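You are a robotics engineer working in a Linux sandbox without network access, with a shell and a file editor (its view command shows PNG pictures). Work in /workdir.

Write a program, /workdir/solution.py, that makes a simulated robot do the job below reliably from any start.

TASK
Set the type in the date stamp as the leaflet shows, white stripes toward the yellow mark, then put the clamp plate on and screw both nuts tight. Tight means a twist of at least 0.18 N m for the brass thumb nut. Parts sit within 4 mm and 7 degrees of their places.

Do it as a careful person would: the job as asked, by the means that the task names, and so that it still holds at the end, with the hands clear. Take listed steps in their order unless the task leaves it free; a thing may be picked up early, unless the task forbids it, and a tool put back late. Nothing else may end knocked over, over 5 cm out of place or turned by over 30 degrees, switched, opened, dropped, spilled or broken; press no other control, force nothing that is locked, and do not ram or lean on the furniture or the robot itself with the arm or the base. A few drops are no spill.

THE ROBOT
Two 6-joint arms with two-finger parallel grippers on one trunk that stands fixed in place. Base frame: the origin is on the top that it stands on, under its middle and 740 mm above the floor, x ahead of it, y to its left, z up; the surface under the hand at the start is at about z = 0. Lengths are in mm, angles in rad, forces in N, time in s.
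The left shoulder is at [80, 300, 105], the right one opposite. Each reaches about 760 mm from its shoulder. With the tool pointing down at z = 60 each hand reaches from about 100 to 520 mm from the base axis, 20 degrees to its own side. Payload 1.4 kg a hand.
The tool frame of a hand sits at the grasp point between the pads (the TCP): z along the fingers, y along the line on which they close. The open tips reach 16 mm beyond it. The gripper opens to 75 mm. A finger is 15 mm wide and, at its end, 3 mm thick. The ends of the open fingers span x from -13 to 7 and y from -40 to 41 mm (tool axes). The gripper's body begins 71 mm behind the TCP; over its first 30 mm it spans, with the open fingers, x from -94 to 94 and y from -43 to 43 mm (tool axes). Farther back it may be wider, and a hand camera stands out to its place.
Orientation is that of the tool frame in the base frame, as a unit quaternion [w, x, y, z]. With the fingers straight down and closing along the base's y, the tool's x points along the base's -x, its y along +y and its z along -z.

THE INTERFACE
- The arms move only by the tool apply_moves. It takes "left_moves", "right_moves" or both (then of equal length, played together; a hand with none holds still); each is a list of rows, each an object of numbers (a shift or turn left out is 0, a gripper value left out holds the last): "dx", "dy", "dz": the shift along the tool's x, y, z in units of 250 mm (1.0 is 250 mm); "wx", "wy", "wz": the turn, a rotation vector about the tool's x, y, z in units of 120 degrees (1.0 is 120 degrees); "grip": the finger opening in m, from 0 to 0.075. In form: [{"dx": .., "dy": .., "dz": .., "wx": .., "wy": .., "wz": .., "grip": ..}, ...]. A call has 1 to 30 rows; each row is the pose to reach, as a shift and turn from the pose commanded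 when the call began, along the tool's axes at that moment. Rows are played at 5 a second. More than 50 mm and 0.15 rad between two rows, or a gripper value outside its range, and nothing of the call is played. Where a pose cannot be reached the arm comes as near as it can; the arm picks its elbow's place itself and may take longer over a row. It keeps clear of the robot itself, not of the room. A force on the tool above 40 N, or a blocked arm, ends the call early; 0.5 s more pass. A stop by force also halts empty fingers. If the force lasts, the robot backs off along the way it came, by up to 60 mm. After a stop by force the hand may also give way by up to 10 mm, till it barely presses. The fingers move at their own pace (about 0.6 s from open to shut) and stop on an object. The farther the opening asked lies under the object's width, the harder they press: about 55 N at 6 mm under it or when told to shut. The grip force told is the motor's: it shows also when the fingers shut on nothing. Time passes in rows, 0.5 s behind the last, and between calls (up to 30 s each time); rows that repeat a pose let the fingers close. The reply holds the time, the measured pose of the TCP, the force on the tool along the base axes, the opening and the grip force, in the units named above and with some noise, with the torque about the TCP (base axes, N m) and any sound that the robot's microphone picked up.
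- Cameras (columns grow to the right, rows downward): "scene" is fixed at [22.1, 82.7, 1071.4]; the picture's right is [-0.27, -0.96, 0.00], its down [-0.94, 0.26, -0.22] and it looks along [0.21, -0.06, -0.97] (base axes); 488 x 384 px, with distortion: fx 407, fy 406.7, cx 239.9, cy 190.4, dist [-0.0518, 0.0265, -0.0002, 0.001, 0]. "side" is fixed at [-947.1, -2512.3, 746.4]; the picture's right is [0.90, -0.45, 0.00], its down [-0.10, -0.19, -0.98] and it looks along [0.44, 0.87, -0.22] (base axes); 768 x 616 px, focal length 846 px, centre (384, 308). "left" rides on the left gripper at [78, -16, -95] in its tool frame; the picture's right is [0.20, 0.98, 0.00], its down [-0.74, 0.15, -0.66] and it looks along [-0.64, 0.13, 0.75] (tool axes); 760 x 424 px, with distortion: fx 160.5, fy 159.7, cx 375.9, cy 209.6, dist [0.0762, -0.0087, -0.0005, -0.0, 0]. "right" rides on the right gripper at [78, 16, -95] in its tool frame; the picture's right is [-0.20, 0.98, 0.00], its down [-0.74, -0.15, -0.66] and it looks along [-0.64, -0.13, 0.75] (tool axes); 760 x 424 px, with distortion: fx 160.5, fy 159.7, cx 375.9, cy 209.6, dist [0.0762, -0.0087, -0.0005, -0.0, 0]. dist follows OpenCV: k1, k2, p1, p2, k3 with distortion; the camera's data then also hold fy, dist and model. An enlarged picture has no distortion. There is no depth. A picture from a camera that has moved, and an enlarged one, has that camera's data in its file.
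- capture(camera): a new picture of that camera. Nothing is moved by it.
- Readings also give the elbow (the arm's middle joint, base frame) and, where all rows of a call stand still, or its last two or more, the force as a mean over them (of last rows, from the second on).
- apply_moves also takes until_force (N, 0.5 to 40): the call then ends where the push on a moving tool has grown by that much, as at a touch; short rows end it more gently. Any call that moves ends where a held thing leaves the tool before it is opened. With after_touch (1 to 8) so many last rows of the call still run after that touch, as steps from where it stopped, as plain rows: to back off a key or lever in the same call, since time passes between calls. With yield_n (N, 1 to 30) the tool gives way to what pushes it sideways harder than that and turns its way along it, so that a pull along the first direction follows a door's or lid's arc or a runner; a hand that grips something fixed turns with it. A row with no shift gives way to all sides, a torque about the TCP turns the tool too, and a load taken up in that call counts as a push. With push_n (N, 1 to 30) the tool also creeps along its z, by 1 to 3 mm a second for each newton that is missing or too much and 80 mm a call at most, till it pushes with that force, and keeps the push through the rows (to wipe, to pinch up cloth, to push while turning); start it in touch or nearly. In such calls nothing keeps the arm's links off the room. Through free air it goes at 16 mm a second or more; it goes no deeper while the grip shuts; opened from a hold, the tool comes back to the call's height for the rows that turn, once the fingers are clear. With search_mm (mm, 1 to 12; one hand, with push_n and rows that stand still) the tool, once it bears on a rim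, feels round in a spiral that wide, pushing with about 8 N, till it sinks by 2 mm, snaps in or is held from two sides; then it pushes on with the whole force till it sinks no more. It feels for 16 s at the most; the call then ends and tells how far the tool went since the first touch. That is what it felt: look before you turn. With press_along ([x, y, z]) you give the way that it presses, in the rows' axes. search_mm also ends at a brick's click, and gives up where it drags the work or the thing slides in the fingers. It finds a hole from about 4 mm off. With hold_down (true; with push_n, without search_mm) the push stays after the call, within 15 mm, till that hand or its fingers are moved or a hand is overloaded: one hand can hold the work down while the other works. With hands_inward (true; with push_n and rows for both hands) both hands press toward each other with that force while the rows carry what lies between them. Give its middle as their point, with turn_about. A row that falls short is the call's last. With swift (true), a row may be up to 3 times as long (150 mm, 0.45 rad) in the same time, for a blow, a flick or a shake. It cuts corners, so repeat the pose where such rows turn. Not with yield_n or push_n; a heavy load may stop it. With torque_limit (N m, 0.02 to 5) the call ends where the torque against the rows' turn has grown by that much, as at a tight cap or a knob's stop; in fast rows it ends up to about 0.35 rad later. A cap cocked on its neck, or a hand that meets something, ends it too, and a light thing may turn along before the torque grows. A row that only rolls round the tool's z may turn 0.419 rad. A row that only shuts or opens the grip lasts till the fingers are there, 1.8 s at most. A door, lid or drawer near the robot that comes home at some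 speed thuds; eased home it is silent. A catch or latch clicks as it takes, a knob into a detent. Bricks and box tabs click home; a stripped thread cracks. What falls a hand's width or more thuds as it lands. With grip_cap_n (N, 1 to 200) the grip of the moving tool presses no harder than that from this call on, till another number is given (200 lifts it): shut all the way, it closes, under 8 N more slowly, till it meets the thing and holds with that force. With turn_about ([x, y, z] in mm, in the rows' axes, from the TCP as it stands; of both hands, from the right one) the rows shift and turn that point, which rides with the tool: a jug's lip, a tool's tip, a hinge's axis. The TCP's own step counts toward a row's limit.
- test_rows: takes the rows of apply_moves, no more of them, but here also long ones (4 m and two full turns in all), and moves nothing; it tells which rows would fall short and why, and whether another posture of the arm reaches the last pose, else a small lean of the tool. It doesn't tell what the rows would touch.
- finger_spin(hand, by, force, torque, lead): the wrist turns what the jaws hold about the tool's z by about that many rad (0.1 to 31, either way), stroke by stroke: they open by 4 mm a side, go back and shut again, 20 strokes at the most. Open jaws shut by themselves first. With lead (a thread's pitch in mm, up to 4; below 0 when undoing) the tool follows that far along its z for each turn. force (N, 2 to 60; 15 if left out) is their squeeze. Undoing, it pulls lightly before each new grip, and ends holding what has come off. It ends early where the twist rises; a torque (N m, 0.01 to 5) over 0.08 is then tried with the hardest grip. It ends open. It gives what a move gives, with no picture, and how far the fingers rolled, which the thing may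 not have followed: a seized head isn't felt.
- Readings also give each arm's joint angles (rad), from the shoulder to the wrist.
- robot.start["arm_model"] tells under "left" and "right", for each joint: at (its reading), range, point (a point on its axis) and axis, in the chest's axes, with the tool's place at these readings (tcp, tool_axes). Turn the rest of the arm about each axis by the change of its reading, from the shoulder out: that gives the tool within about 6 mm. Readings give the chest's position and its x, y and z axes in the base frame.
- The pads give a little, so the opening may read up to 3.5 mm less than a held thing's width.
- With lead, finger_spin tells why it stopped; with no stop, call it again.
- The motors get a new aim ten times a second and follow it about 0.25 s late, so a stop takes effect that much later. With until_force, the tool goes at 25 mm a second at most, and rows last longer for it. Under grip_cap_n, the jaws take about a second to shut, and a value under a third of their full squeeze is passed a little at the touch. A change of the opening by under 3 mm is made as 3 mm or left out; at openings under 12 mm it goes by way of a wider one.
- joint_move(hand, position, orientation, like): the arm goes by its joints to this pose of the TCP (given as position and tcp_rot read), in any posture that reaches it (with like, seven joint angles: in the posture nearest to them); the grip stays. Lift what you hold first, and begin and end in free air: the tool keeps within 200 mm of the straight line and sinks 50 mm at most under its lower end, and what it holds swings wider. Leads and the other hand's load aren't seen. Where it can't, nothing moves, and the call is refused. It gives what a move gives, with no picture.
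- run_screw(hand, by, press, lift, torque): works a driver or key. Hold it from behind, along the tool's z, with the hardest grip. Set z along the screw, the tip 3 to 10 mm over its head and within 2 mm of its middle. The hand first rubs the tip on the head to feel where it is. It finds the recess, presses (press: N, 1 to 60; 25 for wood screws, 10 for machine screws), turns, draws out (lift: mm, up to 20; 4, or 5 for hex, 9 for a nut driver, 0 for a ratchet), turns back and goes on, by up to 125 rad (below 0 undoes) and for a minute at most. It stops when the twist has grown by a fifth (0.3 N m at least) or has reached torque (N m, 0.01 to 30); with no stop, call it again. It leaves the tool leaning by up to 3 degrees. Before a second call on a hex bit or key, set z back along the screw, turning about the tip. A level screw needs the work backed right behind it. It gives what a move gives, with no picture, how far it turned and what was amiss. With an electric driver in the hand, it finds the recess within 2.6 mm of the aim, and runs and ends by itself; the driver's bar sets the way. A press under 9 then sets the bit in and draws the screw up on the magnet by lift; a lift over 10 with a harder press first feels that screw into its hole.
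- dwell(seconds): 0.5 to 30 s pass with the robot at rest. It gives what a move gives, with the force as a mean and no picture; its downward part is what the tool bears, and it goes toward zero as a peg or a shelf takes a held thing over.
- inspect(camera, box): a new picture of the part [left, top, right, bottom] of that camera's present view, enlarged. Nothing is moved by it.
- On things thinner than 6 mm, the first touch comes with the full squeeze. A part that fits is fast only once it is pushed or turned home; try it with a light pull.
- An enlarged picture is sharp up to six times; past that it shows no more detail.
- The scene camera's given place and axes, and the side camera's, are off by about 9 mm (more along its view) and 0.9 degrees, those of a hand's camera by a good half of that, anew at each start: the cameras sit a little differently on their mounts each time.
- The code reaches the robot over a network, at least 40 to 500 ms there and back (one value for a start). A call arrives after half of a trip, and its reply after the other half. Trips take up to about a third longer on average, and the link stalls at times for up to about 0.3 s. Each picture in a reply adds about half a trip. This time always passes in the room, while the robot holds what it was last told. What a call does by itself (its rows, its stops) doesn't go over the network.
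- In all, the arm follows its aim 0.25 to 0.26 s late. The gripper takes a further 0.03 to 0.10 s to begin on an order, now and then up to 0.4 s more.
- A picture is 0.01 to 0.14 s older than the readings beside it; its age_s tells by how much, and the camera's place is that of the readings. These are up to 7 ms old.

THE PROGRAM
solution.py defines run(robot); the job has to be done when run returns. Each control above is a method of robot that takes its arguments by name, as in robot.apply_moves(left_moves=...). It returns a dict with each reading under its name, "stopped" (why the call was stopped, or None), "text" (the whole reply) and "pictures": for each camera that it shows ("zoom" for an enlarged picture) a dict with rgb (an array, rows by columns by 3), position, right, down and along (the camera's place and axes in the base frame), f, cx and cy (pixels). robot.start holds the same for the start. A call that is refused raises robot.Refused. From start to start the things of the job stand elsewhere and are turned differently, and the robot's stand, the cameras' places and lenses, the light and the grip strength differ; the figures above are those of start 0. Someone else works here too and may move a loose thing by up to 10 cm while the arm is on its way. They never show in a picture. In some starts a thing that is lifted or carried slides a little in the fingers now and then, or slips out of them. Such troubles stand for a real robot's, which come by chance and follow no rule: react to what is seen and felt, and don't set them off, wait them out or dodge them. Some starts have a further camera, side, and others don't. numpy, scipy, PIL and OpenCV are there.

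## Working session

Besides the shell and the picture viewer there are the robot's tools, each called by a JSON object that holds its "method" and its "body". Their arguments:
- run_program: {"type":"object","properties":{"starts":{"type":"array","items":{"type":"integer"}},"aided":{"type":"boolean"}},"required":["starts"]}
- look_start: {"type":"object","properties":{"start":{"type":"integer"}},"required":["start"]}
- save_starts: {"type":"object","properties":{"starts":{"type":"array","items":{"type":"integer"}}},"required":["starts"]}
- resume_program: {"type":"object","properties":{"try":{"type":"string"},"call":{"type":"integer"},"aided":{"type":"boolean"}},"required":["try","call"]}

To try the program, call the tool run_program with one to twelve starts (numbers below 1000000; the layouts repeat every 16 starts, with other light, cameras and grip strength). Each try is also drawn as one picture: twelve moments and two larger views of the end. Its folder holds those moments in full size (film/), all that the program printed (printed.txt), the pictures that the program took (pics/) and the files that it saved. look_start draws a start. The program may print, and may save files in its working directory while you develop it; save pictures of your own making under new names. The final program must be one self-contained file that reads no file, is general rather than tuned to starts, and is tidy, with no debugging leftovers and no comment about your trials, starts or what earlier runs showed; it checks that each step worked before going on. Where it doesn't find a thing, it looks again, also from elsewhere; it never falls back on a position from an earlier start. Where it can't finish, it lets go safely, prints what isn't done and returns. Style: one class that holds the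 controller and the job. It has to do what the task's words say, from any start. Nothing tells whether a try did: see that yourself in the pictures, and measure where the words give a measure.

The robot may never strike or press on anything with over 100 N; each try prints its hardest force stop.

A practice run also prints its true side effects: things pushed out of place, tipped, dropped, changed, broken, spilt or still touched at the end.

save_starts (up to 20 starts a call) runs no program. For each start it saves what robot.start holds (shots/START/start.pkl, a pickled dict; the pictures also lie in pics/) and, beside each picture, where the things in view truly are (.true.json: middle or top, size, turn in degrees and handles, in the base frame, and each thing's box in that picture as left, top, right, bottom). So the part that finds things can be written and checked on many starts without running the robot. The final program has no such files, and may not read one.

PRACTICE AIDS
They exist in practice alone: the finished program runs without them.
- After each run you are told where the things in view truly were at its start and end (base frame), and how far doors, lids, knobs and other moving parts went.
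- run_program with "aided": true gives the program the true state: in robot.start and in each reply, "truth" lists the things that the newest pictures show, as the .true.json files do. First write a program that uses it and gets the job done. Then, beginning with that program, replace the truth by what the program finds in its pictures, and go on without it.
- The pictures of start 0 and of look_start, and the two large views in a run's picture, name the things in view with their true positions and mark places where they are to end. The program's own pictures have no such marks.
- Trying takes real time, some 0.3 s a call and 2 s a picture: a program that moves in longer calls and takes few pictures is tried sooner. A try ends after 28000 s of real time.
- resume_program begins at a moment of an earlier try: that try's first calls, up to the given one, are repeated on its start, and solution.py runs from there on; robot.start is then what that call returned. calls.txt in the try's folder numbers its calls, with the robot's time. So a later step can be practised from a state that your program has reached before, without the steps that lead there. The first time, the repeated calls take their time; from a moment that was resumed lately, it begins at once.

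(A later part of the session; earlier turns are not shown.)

View /workdir/runs/061_start172/film.png

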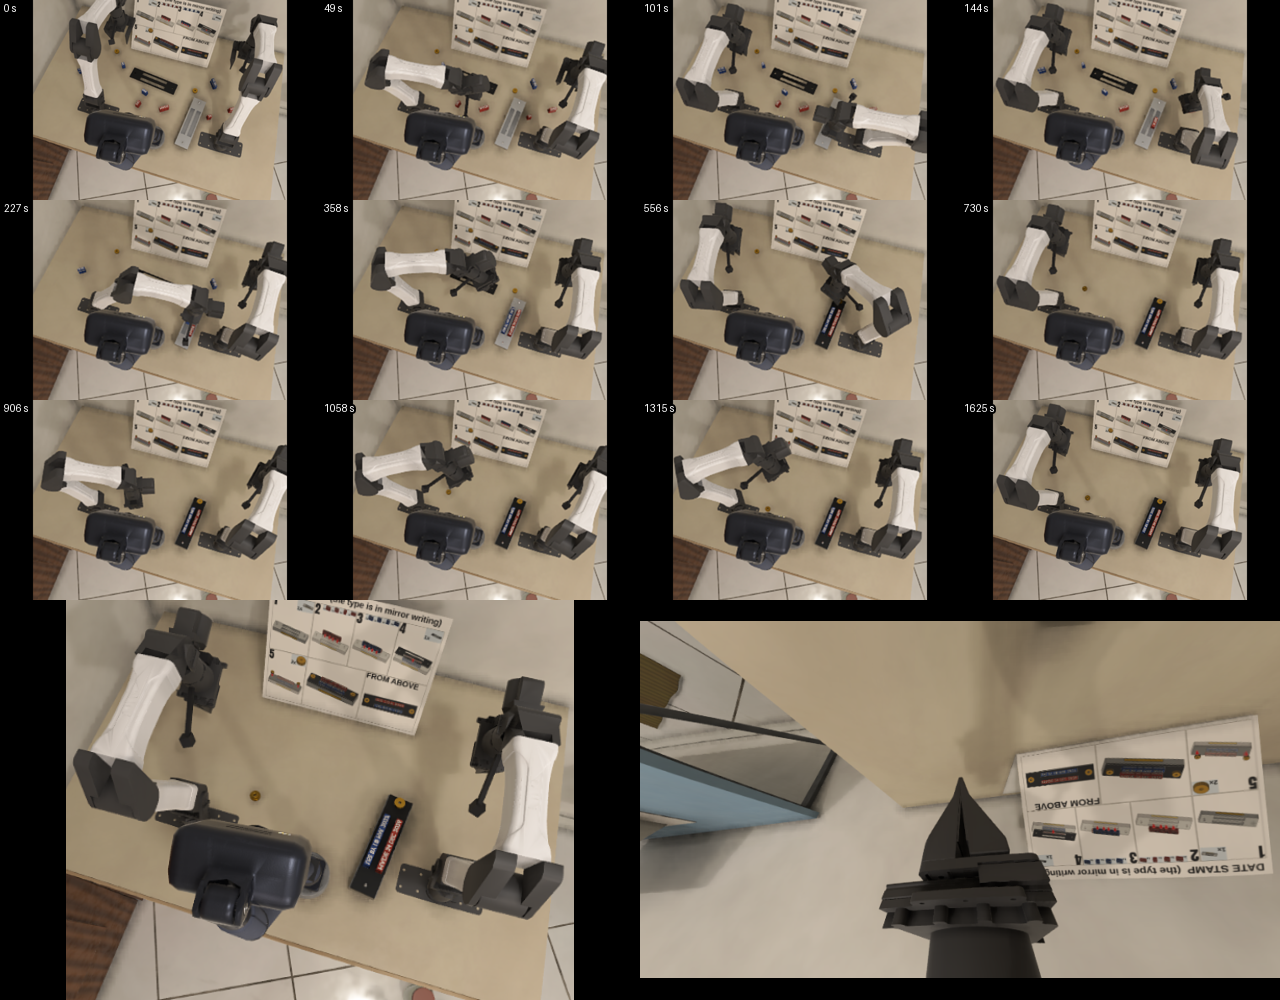

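```bash
cd /workdir && wc -l src/*.py && cat src/a_math.py
```

```text
   369 src/a_math.py
   727 src/b_see.py
   415 src/c_move.py
   705 src/d_job.py
   114 src/z_debug.py
  2330 total
"""Set the type in the date stamp, put the clamp plate on and screw both nuts tight.

One Kalman filter holds the poses of the parts together with the errors of the cameras and of the
joint readings; it is fed by fitting the parts' outlines to enlarged pictures.  A small planner
chooses hand and grasp, and sets a part down to take it anew where no single grasp will do.
Lengths are in mm, angles in rad, and poses are 4 x 4 matrices.
"""
import itertools
from types import SimpleNamespace as Record

import cv2
import numpy as np
from numpy.linalg import inv, norm
from scipy.spatial import ConvexHull
from scipy.spatial.transform import Rotation

X, Y, Z = np.eye(3)
SAME = np.eye(4)


# ---------------------------------------------------------------------------------- geometry

def pose(shift=(0, 0, 0), turn=(0, 0, 0)):
    result = np.eye(4)
    result[:3, :3] = cv2.Rodrigues(np.array(turn, float))[0]
    result[:3, 3] = shift
    return result


def moved(frame, step):
    """The frame after a step (shift, rotation vector) along its own axes."""
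    return frame @ pose(step[:3], step[3:])


def between(first, second):
    """The step that takes one frame to another."""
    change = inv(first) @ second
    return np.r_[change[:3, 3], Rotation.from_matrix(change[:3, :3]).as_rotvec()]


def adjoint(local):
    """The matrix that turns a small step of a frame into that of a frame riding on it."""
    result = np.kron(np.eye(2), local[:3, :3].T)
    result[:3, 3:] = local[:3, :3].T @ np.cross(local[:3, 3], np.eye(3))
    return result


def carry(frame, points):
    return np.asarray(points) @ np.swapaxes(frame[..., :3, :3], -1, -2) + frame[..., None, :3, 3]


def unit(vectors):
    return vectors / norm(vectors, axis=-1, keepdims=True)


def spins(count):
    return np.array([pose(turn=2 * np.pi * k / count * Z) for k in range(count)])


def box(xs, ys, zs):
    return np.array(list(itertools.product(xs, ys, zs)), float)


def rectangle(xs, ys, z):
    return box(xs, ys, [z])[[0, 1, 3, 2]]


def ring(radius, height, count=24):
    return carry(spins(count), [[radius, 0, height]])[:, 0]


def apart(centres, radii, other_centres, other_radii):
    """The least distance between two groups of spheres, for one such pair or many."""
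    distances = norm(centres[..., :, None, :] - other_centres[..., None, :, :], axis=-1)
    return (distances - radii[:, None] - other_radii).min((-1, -2))


def outside(obstacles, centres, radii):
    """How far groups of spheres stay out of solids that are given as (planes, margin)."""
    points = np.c_[centres.reshape(-1, 3), np.ones(centres.size // 3)].T.astype(np.float32)
    room = np.min([(planes.astype(np.float32) @ points).max(0) - margin
                   for planes, margin in obstacles], 0)
    return (room.reshape(centres.shape[:-1]) - radii).min(-1)


def solid(points):
    """The planes (outward normal, offset) that bound the convex hull of the points."""
    return np.unique(ConvexHull(points).equations.round(5), axis=0)


def entry(planes, eye, points, margin=0.0):
    """Where rays from the eye enter a solid: 1 at the points, infinite where they miss it."""
    gap = margin - planes @ np.r_[eye, 1]
    rate = (points - eye) @ planes[:, :3].T + 1e-9
    first = np.where(rate < 0, gap / rate, 0).max(-1)
    last = np.where(rate > 0, gap / rate, np.inf).min(-1)
    return np.where(first < last, first, np.inf)


# --------------------------------------------------------------------------------- the robot

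UPPER_ARM, FOREARM, WRIST, HAND, OFFSET = 264.0, (245.0, 0.0, 60.0), 73.95, 166.3, 44.0
LINKS = [((0, 0, 0), Z), ((20, 0, 0), Y), ((0, 0, UPPER_ARM), Y), (FOREARM, Y),
         ((WRIST, 0, 0), Z), ((0, 0, 0), X)]
FLANGE = pose((HAND, 0, -OFFSET), np.pi / 2 * Y)
DOWN = pose(turn=np.pi * Y)
JOINT_ZERO = np.array([0, 0, np.pi / 2, 0, np.pi / 2, 0])
JOINT_SIGNS = {"left": (-1, 1, 1, 1, 1, -1), "right": (1, 1, 1, 1, -1, 1)}
# First guess of reading minus command for falling and for rising joints; refined as the arm moves.
JOINT_LAG = 1e-3 * np.array([[4, 13, 11, 9, 7, 6], [-4, -9, -9, -7, -6, -6]])
FOLDED, RAISED = np.array([[0, -0.35, 0.32, 1.25, 0, 0], [0, -0.35, -0.35, 1.3, 0, 0]])
# A finger's cross sections: z, least and greatest x, thickness.
FINGER = [(16, -5.5, 5.1, 2.9), (13.6, -8.3, 5.15, 3.3), (-9, -25.7, 5.7, 7), (-50, -58, 10, 21),
          (-71, -90, 10, 21)]
# The mast between the arms leans back from its foot and bears a head.
MAST = [np.vstack([ring(50, 0, 12), ring(50, 55, 12), ring(36, 90, 12)]),
        np.vstack([ring(20, 90, 8), ring(20, 545, 8) - 180 * X]),
        np.vstack([ring(20, 545, 8) - 180 * X, box((-200, -80), (-40, 40), (625, 710))])]
BASE_PLATE = box((-37, 37), (-101, 101), (-105, -93))
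# How far the robot keeps a hand from the spheres of an upper arm, from the elbow down to the foot.
GUARDS = np.array([0, 0, 0, 0, 8, 34, 20])
# Stretches of the list of spheres that cover an arm from its fingertips to its foot.
GRIPPER_PART, WRIST_PART, UPPER_PART = slice(-16), slice(-16, -13), slice(-7, None)
MOVING_PART, FIXED_PART = slice(-2), slice(-2, None)


def arm_frames(base, joints):
    """The frames of the six joints and of the tool, for one posture or many."""
    joints = np.asarray(joints)
    frames = [base]
    for k, (offset, axis) in enumerate(LINKS):
        angle = joints[..., k, None, None]
        cross = np.pad(np.cross(np.eye(3), axis), (0, 1))
        frames.append(frames[-1] @ (pose(offset) + np.sin(angle) * cross
                                    + (1 - np.cos(angle)) * (cross @ cross)))
    return frames[1:] + [frames[-1] @ FLANGE]


def arm_joints(base, tool):
    """The elbow-up posture for one tool pose or many; NaN beyond the arm's length."""
    along, across = tool[..., :3, 2], tool[..., :3, 0]
    centre = tool[..., :3, 3] - HAND * along - OFFSET * across - base[:3, 3]
    swing = np.arctan2(centre[..., 1], centre[..., 0])
    ahead = np.stack([np.cos(swing), np.sin(swing), 0 * swing], -1)
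    aside = np.cross(Z, ahead)
    bend = np.arcsin(np.clip((along * aside).sum(-1), -1, 1))
    pitch = np.arctan2(-along[..., 2], (along * ahead).sum(-1))
    out = norm(centre[..., :2], axis=-1) - LINKS[1][0][0] - WRIST * np.cos(pitch)
    up = centre[..., 2] + WRIST * np.sin(pitch)
    span = np.hypot(out, up)
    cosine = (UPPER_ARM ** 2 + span ** 2 - norm(FOREARM) ** 2) / (2 * UPPER_ARM * span)
    shoulder = np.arctan2(out, up) - np.arccos(np.where(abs(cosine) < 1, cosine, np.nan))
    forearm = np.arctan2(FOREARM[2], FOREARM[0]) - np.arctan2(
        up - UPPER_ARM * np.cos(shoulder), out - UPPER_ARM * np.sin(shoulder))
    below = -np.sin(pitch)[..., None] * ahead - np.cos(pitch)[..., None] * Z
    roll = np.arctan2((across * np.cross(along, below)).sum(-1), (across * below).sum(-1))
    return np.stack([swing, shoulder, forearm - shoulder, pitch - forearm, bend, roll], -1)


def stretch(spheres, which):
    """Some of a group of spheres (centres, radii)."""
    return spheres[0][..., which, :], spheres[1][which]


def finger_points(sections, side, gap):
    return np.vstack([box((back, front), side * (gap / 2 + np.array([0, thick])), [z])
                      for z, back, front, thick in sections])


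def hand_spheres(side, gap):
    """Spheres (x, y, z, radius) in the tool frame that cover fingers, gripper and camera."""
    finger = [(3.5, 14.5, 1.5), (-4.5, 14.5, 1.5), (3, 7, 2.7), (-4, 7, 2.7), (-11, 7, 2.7),
              (2, -4, 4), (-8, -4, 4), (-18, -4, 4), (1, -19, 7), (-13, -19, 7), (-27, -19, 7),
              (0, -38, 11), (-20, -38, 11), (-40, -38, 11), (-4, -58, 14), (-34, -58, 14),
              (-60, -60, 14), (-83, -62, 16)]
    spheres = [(x, s * (gap / 2 + 0.8 * r), z, r) for s in (-1, 1) for x, z, r in finger]
    spheres += [(x, y, -90, 23) for x in (-74, -44, -12) for y in (-24, 24)]
    spheres += [(-OFFSET, 0, -128, 40), (10, -8 * side, -132, 16), (45, -12 * side, -118, 16),
                (80, -16 * side, -97, 20)]
    return np.array(spheres)


# --------------------------------------------------------------------------------- the parts

SLOT_FLOOR, HOLDER_TOP, STUD_TOP, STUD_X, SLOT_Y = 20.0, 30.0, 47.0, 104.0, 15.0
BLOCK_HEIGHT, PLATE_THICKNESS, NUT_HEIGHT = 33.0, 8.0, 14.0
# A nut takes the thread this high over the plate. The twist (N m) that it is given is twice the
# 0.18 asked, as the torque is reckoned from the motors.
THREAD_LENGTH, THREAD_PITCH, NUT_TWIST = 6.0, 1.0, 0.36
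TURN_STEPS = 52    # strokes are planned in so many steps to the full turn
# The leaflet's steps: the red row away from the yellow mark, then the blue one, each from the
# left as seen from the mark.
ROWS = {"red": SLOT_Y, "blue": -SLOT_Y}
BLOCK_LENGTHS = {"year": 36, "month": 28, "day": 19, "word": 46}
# The short blocks go in first, while there is room beside them for the fingers.
SETTING_ORDER = ("day", "month", "year", "word")
SMALL_PART_COLOURS = ("red", "blue", "brass")
# A part that was dropped may lie on other things: heights and tilts to try, and the added doubt.
PERCHES = [(0, 0 * X), (32, 0 * X), (50, 0 * X), (12, 0 * X), (28, -0.2 * Y), (28, 0.2 * Y),
           (16, -0.5 * X), (16, 0.5 * X), (28, -0.95 * X), (28, 0.95 * X)]
PERCH_DOUBT = np.array([6, 6, 10, 0.1, 0.1, 0.03])
# For each kind of edge: the mix of red, green and blue that drops across it from inside to
# outside (None where any change counts), how large a drop is a clear one as a share of the
# picture's brightness, and how much the edge has to say on whether a fit is right.
EDGE_KINDS = {"red": ((1, -1.15, 0), 0.15, 1), "blue": ((-1, 0, 1), 0.15, 1),
              "brass": ((0.5, 0.5, -1.25), 0.15, 0.15), "dark": ((-0.33, -0.33, -0.33), 0.25, 1),
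              "hollow": ((-0.33, -0.33, -0.33), 0.07, 1), "rim": ((0.33, 0.33, 0.33), 0.1, 1),
              "steel": ((0.33, 0.33, 0.33), 0.15, 1), "face": (None, 0.12, 1),
              "bore": (None, 0.07, 2)}


def tints(rgb, level):
    """For each colour of the parts, where the pixels have it."""
    red, green, blue = np.moveaxis(np.log(rgb + 8), -1, 0)
    return {"red": (red - green > 0.45) & (green - blue < 0.45), "blue": blue - red > 0.25,
            "brass": (green - blue > 0.7) & (red - green < 0.7),
            "dark": rgb.mean(-1) < 0.65 * level}


def hull_edges(points, kind):
    """Edges of a convex body; each is in outline where just one of its faces is seen."""
    hull = ConvexHull(points)
    faces = hull.equations
    return [(*points[np.delete(hull.simplices[i], k)], faces[i], faces[j],
             faces[i, :3] + faces[j, :3], kind)
            for i, others in enumerate(hull.neighbors) for k, j in enumerate(others)
            if i < j and faces[i, :3] @ faces[j, :3] < 0.999]


def flat_edges(corners, kind, up=1):
    """Edges of a polygon that lies in a top face, or in a bottom face."""
    face, never = up * np.r_[Z, -corners[0, 2]], np.array([0, 0, 0, -1])
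    return [(a, b, face, never, (a + b) / 2 - corners.mean(0), kind)
            for a, b in zip(corners, np.roll(corners, 1, 0))]


def make_shape(colour, bodies, edges, spacing, rounding=0.0):
    """A union of convex bodies with points along its edges."""
    samples = []
    for a, b, *rest in edges:
        count = max(1, round(norm(b - a) / spacing))
        samples += [(a + (b - a) * (k + 0.5) / count, (b - a) / count, *rest) for k in range(count)]
    point, stride, face, other_face, outward, kind = map(np.array, zip(*samples))
    corners = np.vstack(bodies)
    low, high = corners.min(0) - rounding, corners.max(0) + rounding
    return Record(colour=colour, corners=corners, rounding=rounding, top=bodies[0][:, 2].max(),
                  centre=(low + high) / 2, radius=norm(high - low) / 2,
                  solids=[solid(body) - [0, 0, 0, rounding] for body in bodies],
                  bounds=solid(corners) - [0, 0, 0, rounding], point=point, stride=stride,
                  face=face, other_face=other_face, outward=outward, kind=kind,
                  grasps=[], rests=[SAME], twins=SAME[None], mark=None, guesses=[SAME])


def make_grasps(closing, width, point, pinch, leans, cost=0.0):
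    """Grasps that put the tool's point `pinch` on `point`, leaning about the closing line."""
    return [Record(tool=pose(point, turn * Z) @ pose(turn=np.radians(lean) * Y) @ DOWN
                   @ pose(-np.array(pinch)), width=width, cost=cost)
            for turn in closing for lean in leans]


def block_shape(colour, length):
    inner = np.array([-1, 1]) * (length / 2 - 0.8)
    bodies = [box(inner, (-8.2, 8.2), (0.8, 9.2)),
              box(inner, (-6.2, 6.2), (0.8, BLOCK_HEIGHT - 0.8))]
    edges = [edge for body in bodies for edge in hull_edges(body, colour)]
    shape = make_shape(colour, bodies, edges, 1.6, 0.8)
    leans, from_below = (0, -12, 12, 24, 34, 42, 48, -24, -42, 66, -66), (132, -132, 156, -156, 180)
    for lean in leans:    # the fingertips stay above the foot
        height = 23.5 + 4.5 * abs(np.sin(np.radians(lean)))
        shape.grasps += make_grasps((0, np.pi), 14, (0, 0, height), (-5, 0, 8), [lean])
    shape.grasps += make_grasps((0, np.pi), 18, (0, 0, 5), (-5, 0, 8), from_below, 0.2)
    shape.grasps += make_grasps((np.pi / 2, -np.pi / 2), length, (0, 0, 17), (0, 0, 13),
                                leans + from_below, 0.2)
    for turn in (1.66 * X, -1.66 * X, np.pi / 2 * Y, -np.pi / 2 * Y, np.pi * X):    # tumbled
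        points = carry(pose(turn=turn), shape.corners)
        shape.rests.append(pose((*-points.mean(0)[:2], 0.8 - points[:, 2].min()), turn))
    shape.mark = Record(y=7.1, half=0.3 * length, band=(14, 31), height=4.5, mix=(0, 1, 0))
    return shape


def nut_shape():
    """A knurled wheel on a hub. The knurl mirrors what is round it; the flat faces show better."""
    wheel = np.vstack([ring(12.8, 4), ring(12.8, NUT_HEIGHT)])
    hub = np.vstack([ring(8, 0, 8), ring(8, 4, 8)])
    edges = (hull_edges(wheel, "brass") + flat_edges(ring(12.35, NUT_HEIGHT), "face")
             + flat_edges(ring(3.3, NUT_HEIGHT, 12), "bore")
             + flat_edges(ring(12.35, 4), "face", -1) + flat_edges(ring(7.8, 0), "bore", -1))
    shape = make_shape("brass", [wheel, hub], edges, 2)
    leans = (0, -12, 12, 18, 24, 34, 42, 48, -24, -42, 132, 140, -132, -140)
    shape.grasps = make_grasps([0], 26, (0, 0, 7), (0, 0, 12), leans)
    shape.rests += [pose(12.8 * Z, np.pi / 2 * Y) @ pose(-7 * Z), pose(NUT_HEIGHT * Z, np.pi * Y)]
    shape.twins = spins(24)
    return shape


def plate_shape(seated=False):
    """A frame with two windows; once it is seated, the type fills them and only its rim shows."""
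    spans = [((-122, -66), (-29, 29)), ((66, 122), (-29, 29)), ((-122, 122), (-29, -22.75)),
             ((-122, 122), (22.75, 29)), ((-122, 122), (-7.25, 7.25))]
    bodies = [box(*np.array([xs, ys, (0, PLATE_THICKNESS)]) + (1, -1)) for xs, ys in spans]
    edges = [edge for body in bodies for edge in hull_edges(body, "dark")]
    if seated:    # its long lower edges are lost in their mirror image on the holder
        edges = [(a, b, *rest) for a, b, *rest in hull_edges(np.vstack(bodies), "dark")
                 if max(a[2], b[2]) > 2 or a[0] == b[0]]
        edges += flat_edges(rectangle((-121, 121), (-28, 28), PLATE_THICKNESS - 1), "face")
    shape = make_shape("dark", bodies, edges, 3, 1.0)
    shape.grasps = make_grasps([0], 58, (0, 0, 1.5), (0, 0, 16), (0, -10, 10, 20, -20, 30))
    # Where it is hemmed in, it can be taken off its middle, or by the bar between the windows.
    for width, xs in ((58, (-60, -30, 30, 60)), (14.5, (-40, 0, 40))):
        for x in xs:
            shape.grasps += make_grasps([0], width, (x, 0, 1.5), (0, 0, 16), (0, 15), abs(x) / 20)
    shape.twins = spins(2)
    return shape


def holder_shape():
    edges = flat_edges(rectangle((-122, 122), (-31, 31), HOLDER_TOP), "rim")
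    for y in ROWS.values():
        edges += flat_edges(rectangle((-66, 66), (y - 9.8, y + 9.8), HOLDER_TOP), "hollow")
    studs = [box((x - 3, x + 3), (-3, 3), (HOLDER_TOP, STUD_TOP)) for x in (-STUD_X, STUD_X)]
    shape = make_shape("grey", [box((-122, 122), (-31, 31), (0, HOLDER_TOP)), *studs], edges, 3)
    shape.grasps = make_grasps((0, np.pi), 62, (0, 0, 8), (-3, 0, 16), (0, -12, 12, 24))
    shape.mark = Record(y=31.3, half=52, band=(3, 27), height=10, mix=(0, 1, -1))
    return shape


def stud_shape():
    """What shows of a stud above the clamp plate."""
    body = np.vstack([ring(3, HOLDER_TOP + PLATE_THICKNESS, 12), ring(3, STUD_TOP - 0.8, 12),
                      ring(2.2, STUD_TOP, 12)])
    shape = make_shape("steel", [body], hull_edges(body, "steel"), 0.5)
    shape.guesses += [pose(shift) for shift in ring(2.5, 0, 6)]
    return shape


def fingertip_shape(gap):
    bodies = [finger_points(FINGER[:3], side, gap) for side in (-1, 1)]
    edges = [e for b in bodies for e in hull_edges(b, "dark") if max(e[0][2], e[1][2]) > 0]
    return make_shape("dark", bodies, edges, 0.8)


def lattice(xs, ys, z, weights):
    """Template points for a search: x, y, z and the weights of greyness and of darkness."""
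    return [(x, y, z, *weights) for x in xs for y in ys]


def slab_template(z, weights, bare):
    """The holder or the plate; unless it is bare, only its ends count."""
    xs = np.linspace(-112, 112, 9) if bare else np.array([-114, -98, -82, 82, 98, 114])
    against = -0.9 * np.array(weights)
    return np.array(lattice(xs, (-24, 0, 24), z, weights) + lattice(xs, (-42, 42), z, against)
                    + lattice((-134, 134), np.linspace(-24, 24, 5), z, against))


def leaflet_template():
    """A pale sheet that slopes up from the table, with rows of dark pictures on it."""
    xs = np.linspace(-190, 190, 11)
    rows = [(xs, z, (0.5, -0.5)) for z in (18, 96, 140)]
    rows += [(xs, 208, (0.5, 0)), ((-70, -40, -10, 20, 85, 115, 145, 175), 60, (0, 1.6)),
             ((125, 155, 185), 178, (0, 1.2))]
    sheet = [point for row, z, weights in rows
             for point in lattice(row, [0.59 * z - 96], z, weights)]
    return np.array(sheet + lattice(xs, [-114], 0, (-1.4, 0))
                    + lattice((-232, 232), (-95, -70), 0, (-1.6, 0)))


LEAFLET = np.vstack([box((-210, 210), (-97, 97), [0]), box((-210, 210), (55, 70), [266])])
```

```bash
cd /workdir && cat src/b_see.py | head -420
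```

```text
class DateStampJob:
    """The controller (estimating, seeing, moving, planning) and the job that is done with it."""

    def __init__(self, robot):
        self.robot = robot
        self.random = np.random.default_rng(0)
        self.covariance = np.zeros((0, 0))
        self.nodes = []
        self.lenses = robot.start["pictures"]
        place = self.given_pose(self.lenses["scene"])
        self.cameras = {"scene": self.add_node("scene camera", None, place, 12, 0.013)}
        self.arms = [self.add_arm("left", 1), self.add_arm("right", -1)]
        self.holder = self.add_part("holder", holder_shape(), [])
        lengths = np.array(list(BLOCK_LENGTHS.values()))
        middles = dict(zip(BLOCK_LENGTHS, lengths.cumsum() - (lengths + lengths.sum()) / 2))
        self.blocks = [
            self.add_part(f"{colour} {name} block", block_shape(colour, BLOCK_LENGTHS[name]),
                          [pose((middles[name], y, SLOT_FLOOR))])
            for colour, y in ROWS.items() for name in SETTING_ORDER]
        self.plate = self.add_part("clamp plate", plate_shape(), [pose(HOLDER_TOP * Z)])
        studs = [pose((x, 0, HOLDER_TOP + PLATE_THICKNESS)) for x in (-STUD_X, STUD_X)]
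        self.nuts = [self.add_part(f"nut {k}", nut_shape(), studs) for k in (1, 2)]
        for nut in self.nuts:
            vars(nut).update(tight=False, idle_twists=[], small_steps=0, unseen=0)
        self.parts = [self.holder, *self.blocks, self.plate, *self.nuts]
        # Fixed obstacles: bounding planes and the distance to keep from them.
        self.mast = [(solid(points), 16) for points in MAST]
        self.body = self.mast + [(solid(carry(arm.base, BASE_PLATE)), 3) for arm in self.arms]
        self.fixtures, self.screens = {}, []
        self.leaflet = None
        self.table = None
        self.shift_due = True

    # ------------------------------------------------------------------------- estimating

    def add_state(self, deviations):
        known = len(self.covariance)
        self.covariance = np.pad(self.covariance, (0, len(deviations)))
        self.covariance[known:, known:] = np.diag(np.square(deviations))
        return slice(known, known + len(deviations))

    def add_node(self, name, parent, local, shift_error, turn_error):
        """A frame whose pose on its parent (a part, an arm, or None for the base) is estimated."""
        state = self.add_state(np.repeat([shift_error, turn_error], 3))
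        node = Record(name=name, parent=parent, local=local, state=state)
        self.nodes.append(node)
        return node

    def add_part(self, name, shape, places):
        """A part with its places on the holder; `facing` counts the looks that showed its mark."""
        part = self.add_node(name, None, SAME, 1, 1)
        vars(part).update(shape=shape, places=places, known=False, upset=False, facing=0,
                          failures=[])
        return part

    def add_arm(self, name, side):
        """An arm with the errors of its joint readings, and its camera."""
        ranges = np.delete(self.robot.start["arm_model"][name]["range"], 2, 0)
        lowest, highest = np.sort((ranges.T - JOINT_ZERO) * JOINT_SIGNS[name], 0)
        lowest[2] = -1.08    # the elbow stays bent
        arm = Record(name=name, side=side, base=pose((60, 300 * side, 105)), lowest=lowest,
                     highest=highest, offset=np.zeros(6), drift=np.zeros(6),
                     offsets=self.add_state([0.03] * 6), drifts=self.add_state([0.004] * 6),
                     lag=JOINT_LAG.copy(), rising=np.ones(6, int), astray=True, refusals=[],
                     held=None, width=0, doubts=0)
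        self.read(arm, self.robot.start)
        arm.command = arm.reading
        arm.pictured = (arm.reading, arm.rising)
        arm.mount = pose((77.8, -16.1 * side, -95.1))
        along = unit(np.array([-0.643, 0.1335 * side, 0.7543]))
        right = unit(np.cross(along, Z))
        arm.mount[:3, :3] = np.c_[right, np.cross(along, right), along]
        self.cameras[name] = self.add_node(name + " camera", arm, arm.mount, 4.5, 0.007)
        return arm

    def read(self, arm, reply):
        tool = pose(reply[arm.name + "_position"])
        tool[:3, :3] = Rotation.from_quat(np.roll(reply[arm.name + "_tcp_rot"], -1)).as_matrix()
        arm.reading = arm_joints(arm.base, tool)
        arm.gap, arm.angles = reply[arm.name + "_finger_gap"], reply[arm.name + "_joint angles"]
        arm.twist = reply[arm.name + "_moment"][2]

    @staticmethod
    def posture(arm):
        """The true joint angles as far as they are known."""
        return arm.reading + arm.offset + arm.drift

    def where(self, node):
        """The pose of a part, a camera or an arm's tool in the base frame."""
        if node is None:
            return SAME
        if hasattr(node, "reading"):
            return arm_frames(node.base, self.posture(node))[-1]
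        return self.where(node.parent) @ node.local

    def middle(self, part):
        return carry(self.where(part), [part.shape.centre])[0]

    def sensitivity(self, node):
        """How a node's pose changes with the filter's state."""
        result = np.zeros((6, len(self.covariance)))
        if hasattr(node, "reading"):
            *frames, tool = arm_frames(node.base, self.posture(node))
            columns = [adjoint(inv(frame) @ tool)[:, 3:] @ axis
                       for frame, (_, axis) in zip(frames, LINKS)]
            result[:, node.offsets] = result[:, node.drifts] = np.transpose(columns)
        elif node is not None:
            result = adjoint(node.local) @ self.sensitivity(node.parent)
            if node.state is not None:
                result[:, node.state] += np.eye(6)
        return result

    def expectation(self, part, camera):
        """A part's pose as seen from a camera, with its sensitivity and its covariance."""
        seen = inv(self.where(camera)) @ self.where(part)
        slope = self.sensitivity(part) - adjoint(seen) @ self.sensitivity(camera)
        return seen, slope, slope @ self.covariance @ slope.T

    def loosen(self, part, deviations, forget=False):
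        """Add doubt to a part's pose: shifts and turns along and about its parent's axes."""
        if forget:
            self.covariance[part.state] = 0
            self.covariance[:, part.state] = 0
        axes = np.kron(np.eye(2), part.local[:3, :3])
        self.covariance[part.state, part.state] += axes.T @ np.diag(np.square(deviations)) @ axes

    def attach(self, part, parent, place, deviations):
        """Note that a part now rides on `parent`, at about this pose in the base frame."""
        part.parent, part.local, part.known = parent, inv(self.where(parent)) @ place, True
        self.loosen(part, deviations, forget=True)

    def relabel(self, part, twin):
        """Describe a part by a frame in which it looks the same."""
        part.local = part.local @ twin
        self.covariance[part.state] = adjoint(twin) @ self.covariance[part.state]
        self.covariance[:, part.state] = self.covariance[:, part.state] @ adjoint(twin).T

    def absorb(self, part, camera, fit):
        """The iterated Kalman update with a fitted outline."""
        total = np.zeros(len(self.covariance))
        for _ in range(3):
            seen, slope, spread = self.expectation(part, camera)
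            gain = self.covariance @ slope.T @ inv(np.eye(6) + fit.information @ spread)
            innovation = between(seen, fit.seen) + slope @ total
            step = gain @ (fit.information @ innovation + fit.pull) - total
            total += step
            for node in self.nodes:
                node.local = moved(node.local, step[node.state])
            for arm in self.arms:
                arm.offset, arm.drift = arm.offset + step[arm.offsets], arm.drift + step[arm.drifts]
        self.covariance -= gain @ fit.information @ slope @ self.covariance
        self.covariance = (self.covariance + self.covariance.T) / 2

    def age(self, arm):
        """Sag and backlash change with the posture and with the way that each joint last went."""
        reading, rising = arm.pictured
        travel = norm(arm.reading - reading)
        kept = np.exp(-travel)
        arm.drift = kept * arm.drift
        self.covariance[arm.drifts] *= kept
        self.covariance[:, arm.drifts] *= kept
        self.covariance[arm.drifts, arm.drifts] += np.diag(
            0.004 ** 2 * (1 - kept ** 2 + (rising != arm.rising))
            + min(travel + 0.0005, 0.0015) ** 2)
        arm.pictured = (arm.reading, arm.rising)

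    # ----------------------------------------------------------------------------- seeing

    @staticmethod
    def given_pose(picture):
        result = pose(picture["position"])
        axes = np.c_[picture["right"], picture["down"], picture["along"]]
        result[:3, :3] = Rotation.from_matrix(axes).as_matrix()
        return result

    def lens_pixels(self, name, points):
        """Where points in a camera's frame lie in its plain, distorted picture."""
        lens = self.lenses[name]
        matrix = np.array([[lens["f"], 0, lens["cx"]],
                           [0, lens.get("fy", lens["f"]), lens["cy"]], Z])
        distortion = np.array(lens.get("dist", [0] * 5), float)
        slopes = np.clip(points[:, :2] / np.maximum(points[:, 2:], 1), -2, 2)
        rays = np.c_[slopes, np.ones(len(points))]
        return cv2.projectPoints(rays, np.zeros(3), np.zeros(3), matrix, distortion)[0][:, 0]

    def photo(self, name, points=None, border=0, corner=None):
        """An undistorted picture: of all in view, enlarged round some points, or of one corner."""
        camera = self.cameras[name]
        size = np.array(self.lenses[name]["rgb"].shape[1::-1])
        low, high = np.zeros(2), size
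        if corner is not None:
            low = 0.44 * size * corner
            high = low + 0.56 * size
        if points is not None:
            points = np.vstack([points + step for step in np.r_[np.eye(3), -np.eye(3)] * border])
            pixels = self.lens_pixels(name, carry(inv(self.where(camera)), points)).clip(0, size)
            half = size * np.clip((np.ptp(pixels, axis=0) / size).max(), 1 / 6, 1) / 2
            middle = np.clip((pixels.min(0) + pixels.max(0)) / 2, half, size - half)
            low, high = middle - half, middle + half
        reply = self.robot.inspect(camera=name, box=[int(v) for v in (*low, *high)])
        picture = reply["pictures"]["zoom"]
        arm = camera.parent
        if arm is not None:
            arm.reading = arm_joints(arm.base, self.given_pose(picture) @ inv(arm.mount))
            self.age(arm)
        rgb = cv2.GaussianBlur(picture["rgb"].astype(np.float32), (0, 0), 0.7)
        return Record(name=name, camera=camera, rgb=rgb, f=picture["f"],
                      level=np.percentile(rgb.mean(2), 65), size=np.array(rgb.shape[1::-1]),
                      centre=np.array([picture["cx"], picture["cy"]]))

    @staticmethod
    def pixels(view, points):
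        return points[..., :2] / np.maximum(points[..., 2:], 1) * view.f + view.centre

    @staticmethod
    def sample(image, pixels):
        grid = pixels.reshape(len(pixels), -1, 2).astype(np.float32)
        values = cv2.remap(image, grid, None, cv2.INTER_LINEAR, borderMode=cv2.BORDER_REPLICATE)
        return values.reshape(pixels.shape[:-1] + image.shape[2:])

    def ground(self, view, pixel, height):
        """The point at that height in the base frame which a pixel shows."""
        camera = self.where(view.camera)
        ray = camera[:3, :3] @ np.r_[(pixel - view.centre) / view.f, 1]
        return camera[:3, 3] + ray * (height - camera[2, 3]) / min(ray[2], -1e-3)

    def behind_robot(self, camera, points, margin=0):
        """Which points a camera can't see for the arms, its own fingers or the mast."""
        eye = self.where(camera)[:3, 3]
        rays, lengths = unit(points - eye), norm(points - eye, axis=1)
        hidden = np.zeros(len(points), bool)
        for planes, _ in self.mast:
            hidden |= entry(planes, eye, points, margin) < 1
        for arm in self.arms:
            centres, radii = self.spheres(arm, self.posture(arm), arm.gap)
            if camera.parent is arm:
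                keep = (norm(centres - eye, axis=1) > radii + 55) & (radii > 20)
                centres, radii = centres[keep], radii[keep]
                to_tool = inv(self.where(arm))
                for side, sections in itertools.product((-1, 1), (FINGER[:3], FINGER[2:])):
                    planes = solid(finger_points(sections, side, arm.gap))
                    hidden |= entry(planes @ to_tool, eye, points, 1.2) < 1
            along = rays @ (centres - eye).T
            near = ((centres - eye) ** 2).sum(1) - along ** 2 < (radii + margin) ** 2
            hidden |= (near & (along > 0) & (along < lengths[:, None])).any(1)
        return hidden

    def behind_leaflet(self, camera, points):
        """Which points a camera can't see for the leaflet or the wall at its back."""
        eye = self.where(camera)[:3, 3]
        return np.any([entry(planes, eye, points) < 1 for planes in self.screens], 0)

    def hidden(self, part, camera, points, blending=True):
        """Which points are covered, or are blending with something of the part's own colour."""
        if part.name == "fingertips":
            return np.zeros(len(points), bool)
        eye = self.where(camera)[:3, 3]
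        hidden = self.behind_robot(camera, points) | self.behind_leaflet(camera, points)
        for other in self.parts:
            if other.known and other is not (self.holder if part.name == "stud" else part):
                to_other = inv(self.where(other))
                limit = np.inf if blending and other.shape.colour == part.shape.colour else 1
                margin = -2 if other is self.holder and part is self.plate else 0.8
                for planes in other.shape.solids:
                    hidden |= entry(planes @ to_other, eye, points, margin) < limit
        return hidden

    def outline(self, part, view, seen):
        """The points of a part's outline that a picture should show if it has this pose."""
        shape, eye = part.shape, inv(seen)[:, 3]
        keep = (shape.face @ eye > 0) != (shape.other_face @ eye > 0)
        point, kind = shape.point[keep], shape.kind[keep]
        across = np.cross(unit(point - eye[:3]), shape.stride[keep])
        out = unit(across) * np.sign((across * shape.outward[keep]).sum(1))[:, None]
        point = point + shape.rounding * out
        probe = point + 0.7 * out
        free = np.all([entry(planes, eye[:3], probe) == np.inf for planes in shape.solids], 0)
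        in_camera = carry(seen, point)
        pixel = self.pixels(view, in_camera)
        keep = ((free | (kind != shape.colour)) & (in_camera[:, 2] > 15)
                & (pixel > 4).all(1) & (pixel < view.size - 5).all(1))
        scale = view.f / np.maximum(in_camera[:, 2], 1)
        weight = np.minimum(norm(across, axis=1) * scale / 4, 1) * [EDGE_KINDS[k][2] for k in kind]
        whole = weight[free | (kind != shape.colour)].sum()
        probe = carry(self.where(view.camera) @ seen, probe[keep])
        keep[keep] = ~self.hidden(part, view.camera, probe)
        normal = (out @ seen[:3, :3].T)[keep, :2]
        scale = scale[keep] / norm(normal, axis=1)
        slope = np.c_[out, np.cross(point, out)][keep] * scale[:, None]
        if shape.colour == "brass":
            slope[:, 5] = 0
        return Record(pixel=pixel[keep], normal=unit(normal), slope=slope, scale=scale,
                      kind=kind[keep], weight=weight[keep], share=weight[keep].sum() / whole)

    def edge_scores(self, view, outline, reach):
        """Along each outline point's normal: how clear an edge is at each pixel, and just where."""
        steps = np.arange(-reach - 3, reach + 4)
        normal = outline.normal[:, None, None]
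        grid = (outline.pixel[:, None, None] + normal * steps[:, None, None]
                + normal[..., ::-1] * [1, -1] * np.array([[-2], [0], [2]]))
        profile = self.sample(view.rgb, grid).mean(2)
        drop = profile[:, :-4] + profile[:, 1:-3] - profile[:, 3:-1] - profile[:, 4:]
        drop /= 2 * view.level
        inside = tints(profile[:, :-6], view.level)
        strength = np.zeros(drop.shape[:2])
        allowed = np.ones((len(drop), 2 * reach + 1), bool)
        for kind, (mix, clear, _) in EDGE_KINDS.items():
            rows = outline.kind == kind
            strength[rows] = (drop[rows] @ mix if mix else norm(drop[rows], axis=2)) / clear
            if kind == "rim":
                strength[rows] = np.hypot(strength[rows], drop[rows] @ (-0.9, 0, 1.1) / 0.05)
            if kind in inside:
                allowed[rows] = inside[kind][rows]
        before, here, after = strength[:, :-2], strength[:, 1:-1], strength[:, 2:]
        peak = allowed & (here >= before) & (here > after) & (here > 0.35)
        exact = steps[3:-3] + 0.5 * (before - after) / np.minimum(before - 2 * here + after, -1e-9)
        return np.where(peak, here / (here + 0.7), 0).astype(np.float32), np.where(peak, exact, 0)

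    def rough_fit(self, part, view, seen, spread):
        """Search the likely poses for the one whose outline meets most edges."""
        outline = self.outline(part, view, seen)
        if len(outline.pixel) < 12:
            return seen
        wander = np.sqrt(((outline.slope @ spread) * outline.slope).sum(1).mean())
        reach = int(np.clip(4 * wander + 4, 8, 110))
        scores = self.edge_scores(view, outline, reach)[0]
        weight = 60 * outline.weight / outline.weight.sum()
        mean, cover, firmness = np.zeros(6), 1.5 * spread, inv(spread)
        for blur in np.geomspace(max(wander / 2.5, 1.5), 1.2, 8):
            table = np.minimum(cv2.GaussianBlur(scores, (0, 1), blur) * 2.5 * blur, 0.8)
            steps = mean + self.random.normal(size=(700, 6)) @ np.linalg.cholesky(cover).T
            columns = np.clip(np.rint(steps @ outline.slope.T).astype(int) + reach, 0, 2 * reach)
            merit = table[np.arange(len(table)), columns] @ weight
            merit -= (steps @ firmness * steps).sum(1) / 4
            best = steps[np.argsort(-merit)[:30]]
            mean, cover = best[:10].mean(0), 1.3 * np.cov(best.T) + 0.05 * cover
        return moved(seen, mean)

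    def fit(self, part, view, expected, spread):
        """Fit a part's outline to a picture, near the pose expected; None if it doesn't show."""
        spread = spread + np.diag(np.repeat([0.3, 0.003], 3) ** 2)
        seen, firmness = self.rough_fit(part, view, expected, spread), inv(spread)
        for tolerance in (4, 2.5, 1.5, 1):
            outline = self.outline(part, view, seen)
            if outline.weight.sum() < 8:
                return None
            scores, places = self.edge_scores(view, outline, 12)
            width = tolerance * np.hypot(0.7, 0.2 * outline.scale)
            best = (scores / (1 + (places / width[:, None] / 1.5) ** 4)).argmax(1)
            score, miss = (table[np.arange(len(best)), best] for table in (scores, places))
            trust = (score > 0) * outline.weight / (0.3 ** 2 + (0.15 * outline.scale) ** 2)
            trust *= min(1, 20 / outline.weight.sum())
            step = np.zeros(6)
            for _ in range(3):
                error = miss - outline.slope @ step
                weighted = outline.slope.T * trust / (1 + (error / width) ** 2) ** 2
                information = weighted @ outline.slope
                step = np.linalg.solve(information + firmness,
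                                       weighted @ miss - firmness @ between(expected, seen))
            seen = moved(seen, step)
        error = miss - outline.slope @ step
        offset = between(expected, seen)
        support = np.average((score > 0) & (abs(error) < 1.5 * width), weights=outline.weight)
        return Record(seen=seen, information=information, pull=weighted @ error, outline=outline,
                      share=outline.share, support=support, surprise=offset @ firmness @ offset)

    @staticmethod
    def convincing(fit, support=0.62):
        """Whether enough of the outline shows, lies on edges, and is near where it was expected."""
        return fit is not None and fit.support > support and fit.share > 0.12 and fit.surprise < 30

    def track(self, part, view):
        """Refine a part's pose from a picture; tells whether it is where it was thought to be."""
        seen, _, spread = self.expectation(part, view.camera)
        fits = [self.fit(part, view, seen @ guess, spread) for guess in part.shape.guesses]
        # Little may show of the windows of a plate that has fallen against something.
        dim = part is self.plate and part.upset and part.parent is not self.holder
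        fits = [fit for fit in fits if self.convincing(fit, 0.42 if dim else 0.62)]
        if not fits:
            return False
        self.absorb(part, view.camera, max(fits, key=lambda fit: fit.support * fit.share ** 0.3))
        self.read_mark(part, view)
        return True

    def read_mark(self, part, view):
        """See on which long side the stripe or yellow mark is, and count that side as -y."""
        mark, place = part.shape.mark, self.where(part)
        if mark is None:
            return
        seen = inv(self.where(view.camera)) @ place
        eye = inv(seen)[:3, 3]
        side = np.sign(eye[1])
        xs = np.linspace(-mark.half, mark.half, 15)
        points = np.array([box(xs, [side * mark.y], [z]) for z in np.linspace(*mark.band, 30)])
        pixels = self.pixels(view, carry(seen, points))
        hidden = self.hidden(part, view.camera, carry(place, points).reshape(-1, 3), blending=False)
        inside = ((pixels > 2) & (pixels < view.size - 3)).all(2)
        clear = (inside & ~hidden.reshape(inside.shape)).all(0)
        if abs(eye[1]) < mark.y or clear.sum() < 7:
            return
        across = unit(pixels[-1, -1] - pixels[-1, 0])[::-1] * [1, -1]
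        thickness = abs((pixels[-1, 7] - pixels[0, 7]) @ across) * mark.height / np.ptp(mark.band)
        lines = np.median(np.log(self.sample(view.rgb, pixels[:, clear]) + 8) @ mark.mix, axis=1)
        # The mark is a bright line with darker ones on both sides; the other side is all even.
        beside = np.maximum(np.minimum.accumulate(lines), np.minimum.accumulate(lines[::-1])[::-1])
        if (lines - beside).max() > 0.5 and thickness > 3:
            part.facing -= 2 * side
        elif np.ptp(lines) < 0.3 and thickness > 6 and abs(unit(eye)[1]) > 0.3:
            part.facing += side
        if part.facing < 0 and part.parent not in self.arms:
            part.facing *= -1
            self.relabel(part, pose(turn=np.pi * Z))

    def remoteness(self, point):
        """How far a point is from the foot of the nearer arm."""
        return min(norm((point - arm.base[:3, 3])[:2]) for arm in self.arms)

    def blobs(self, view, colour):
        """Patches of a colour that are about as large as a block or a nut, and within reach."""
        mask = tints(view.rgb, view.level)[colour].astype(np.uint8)
```

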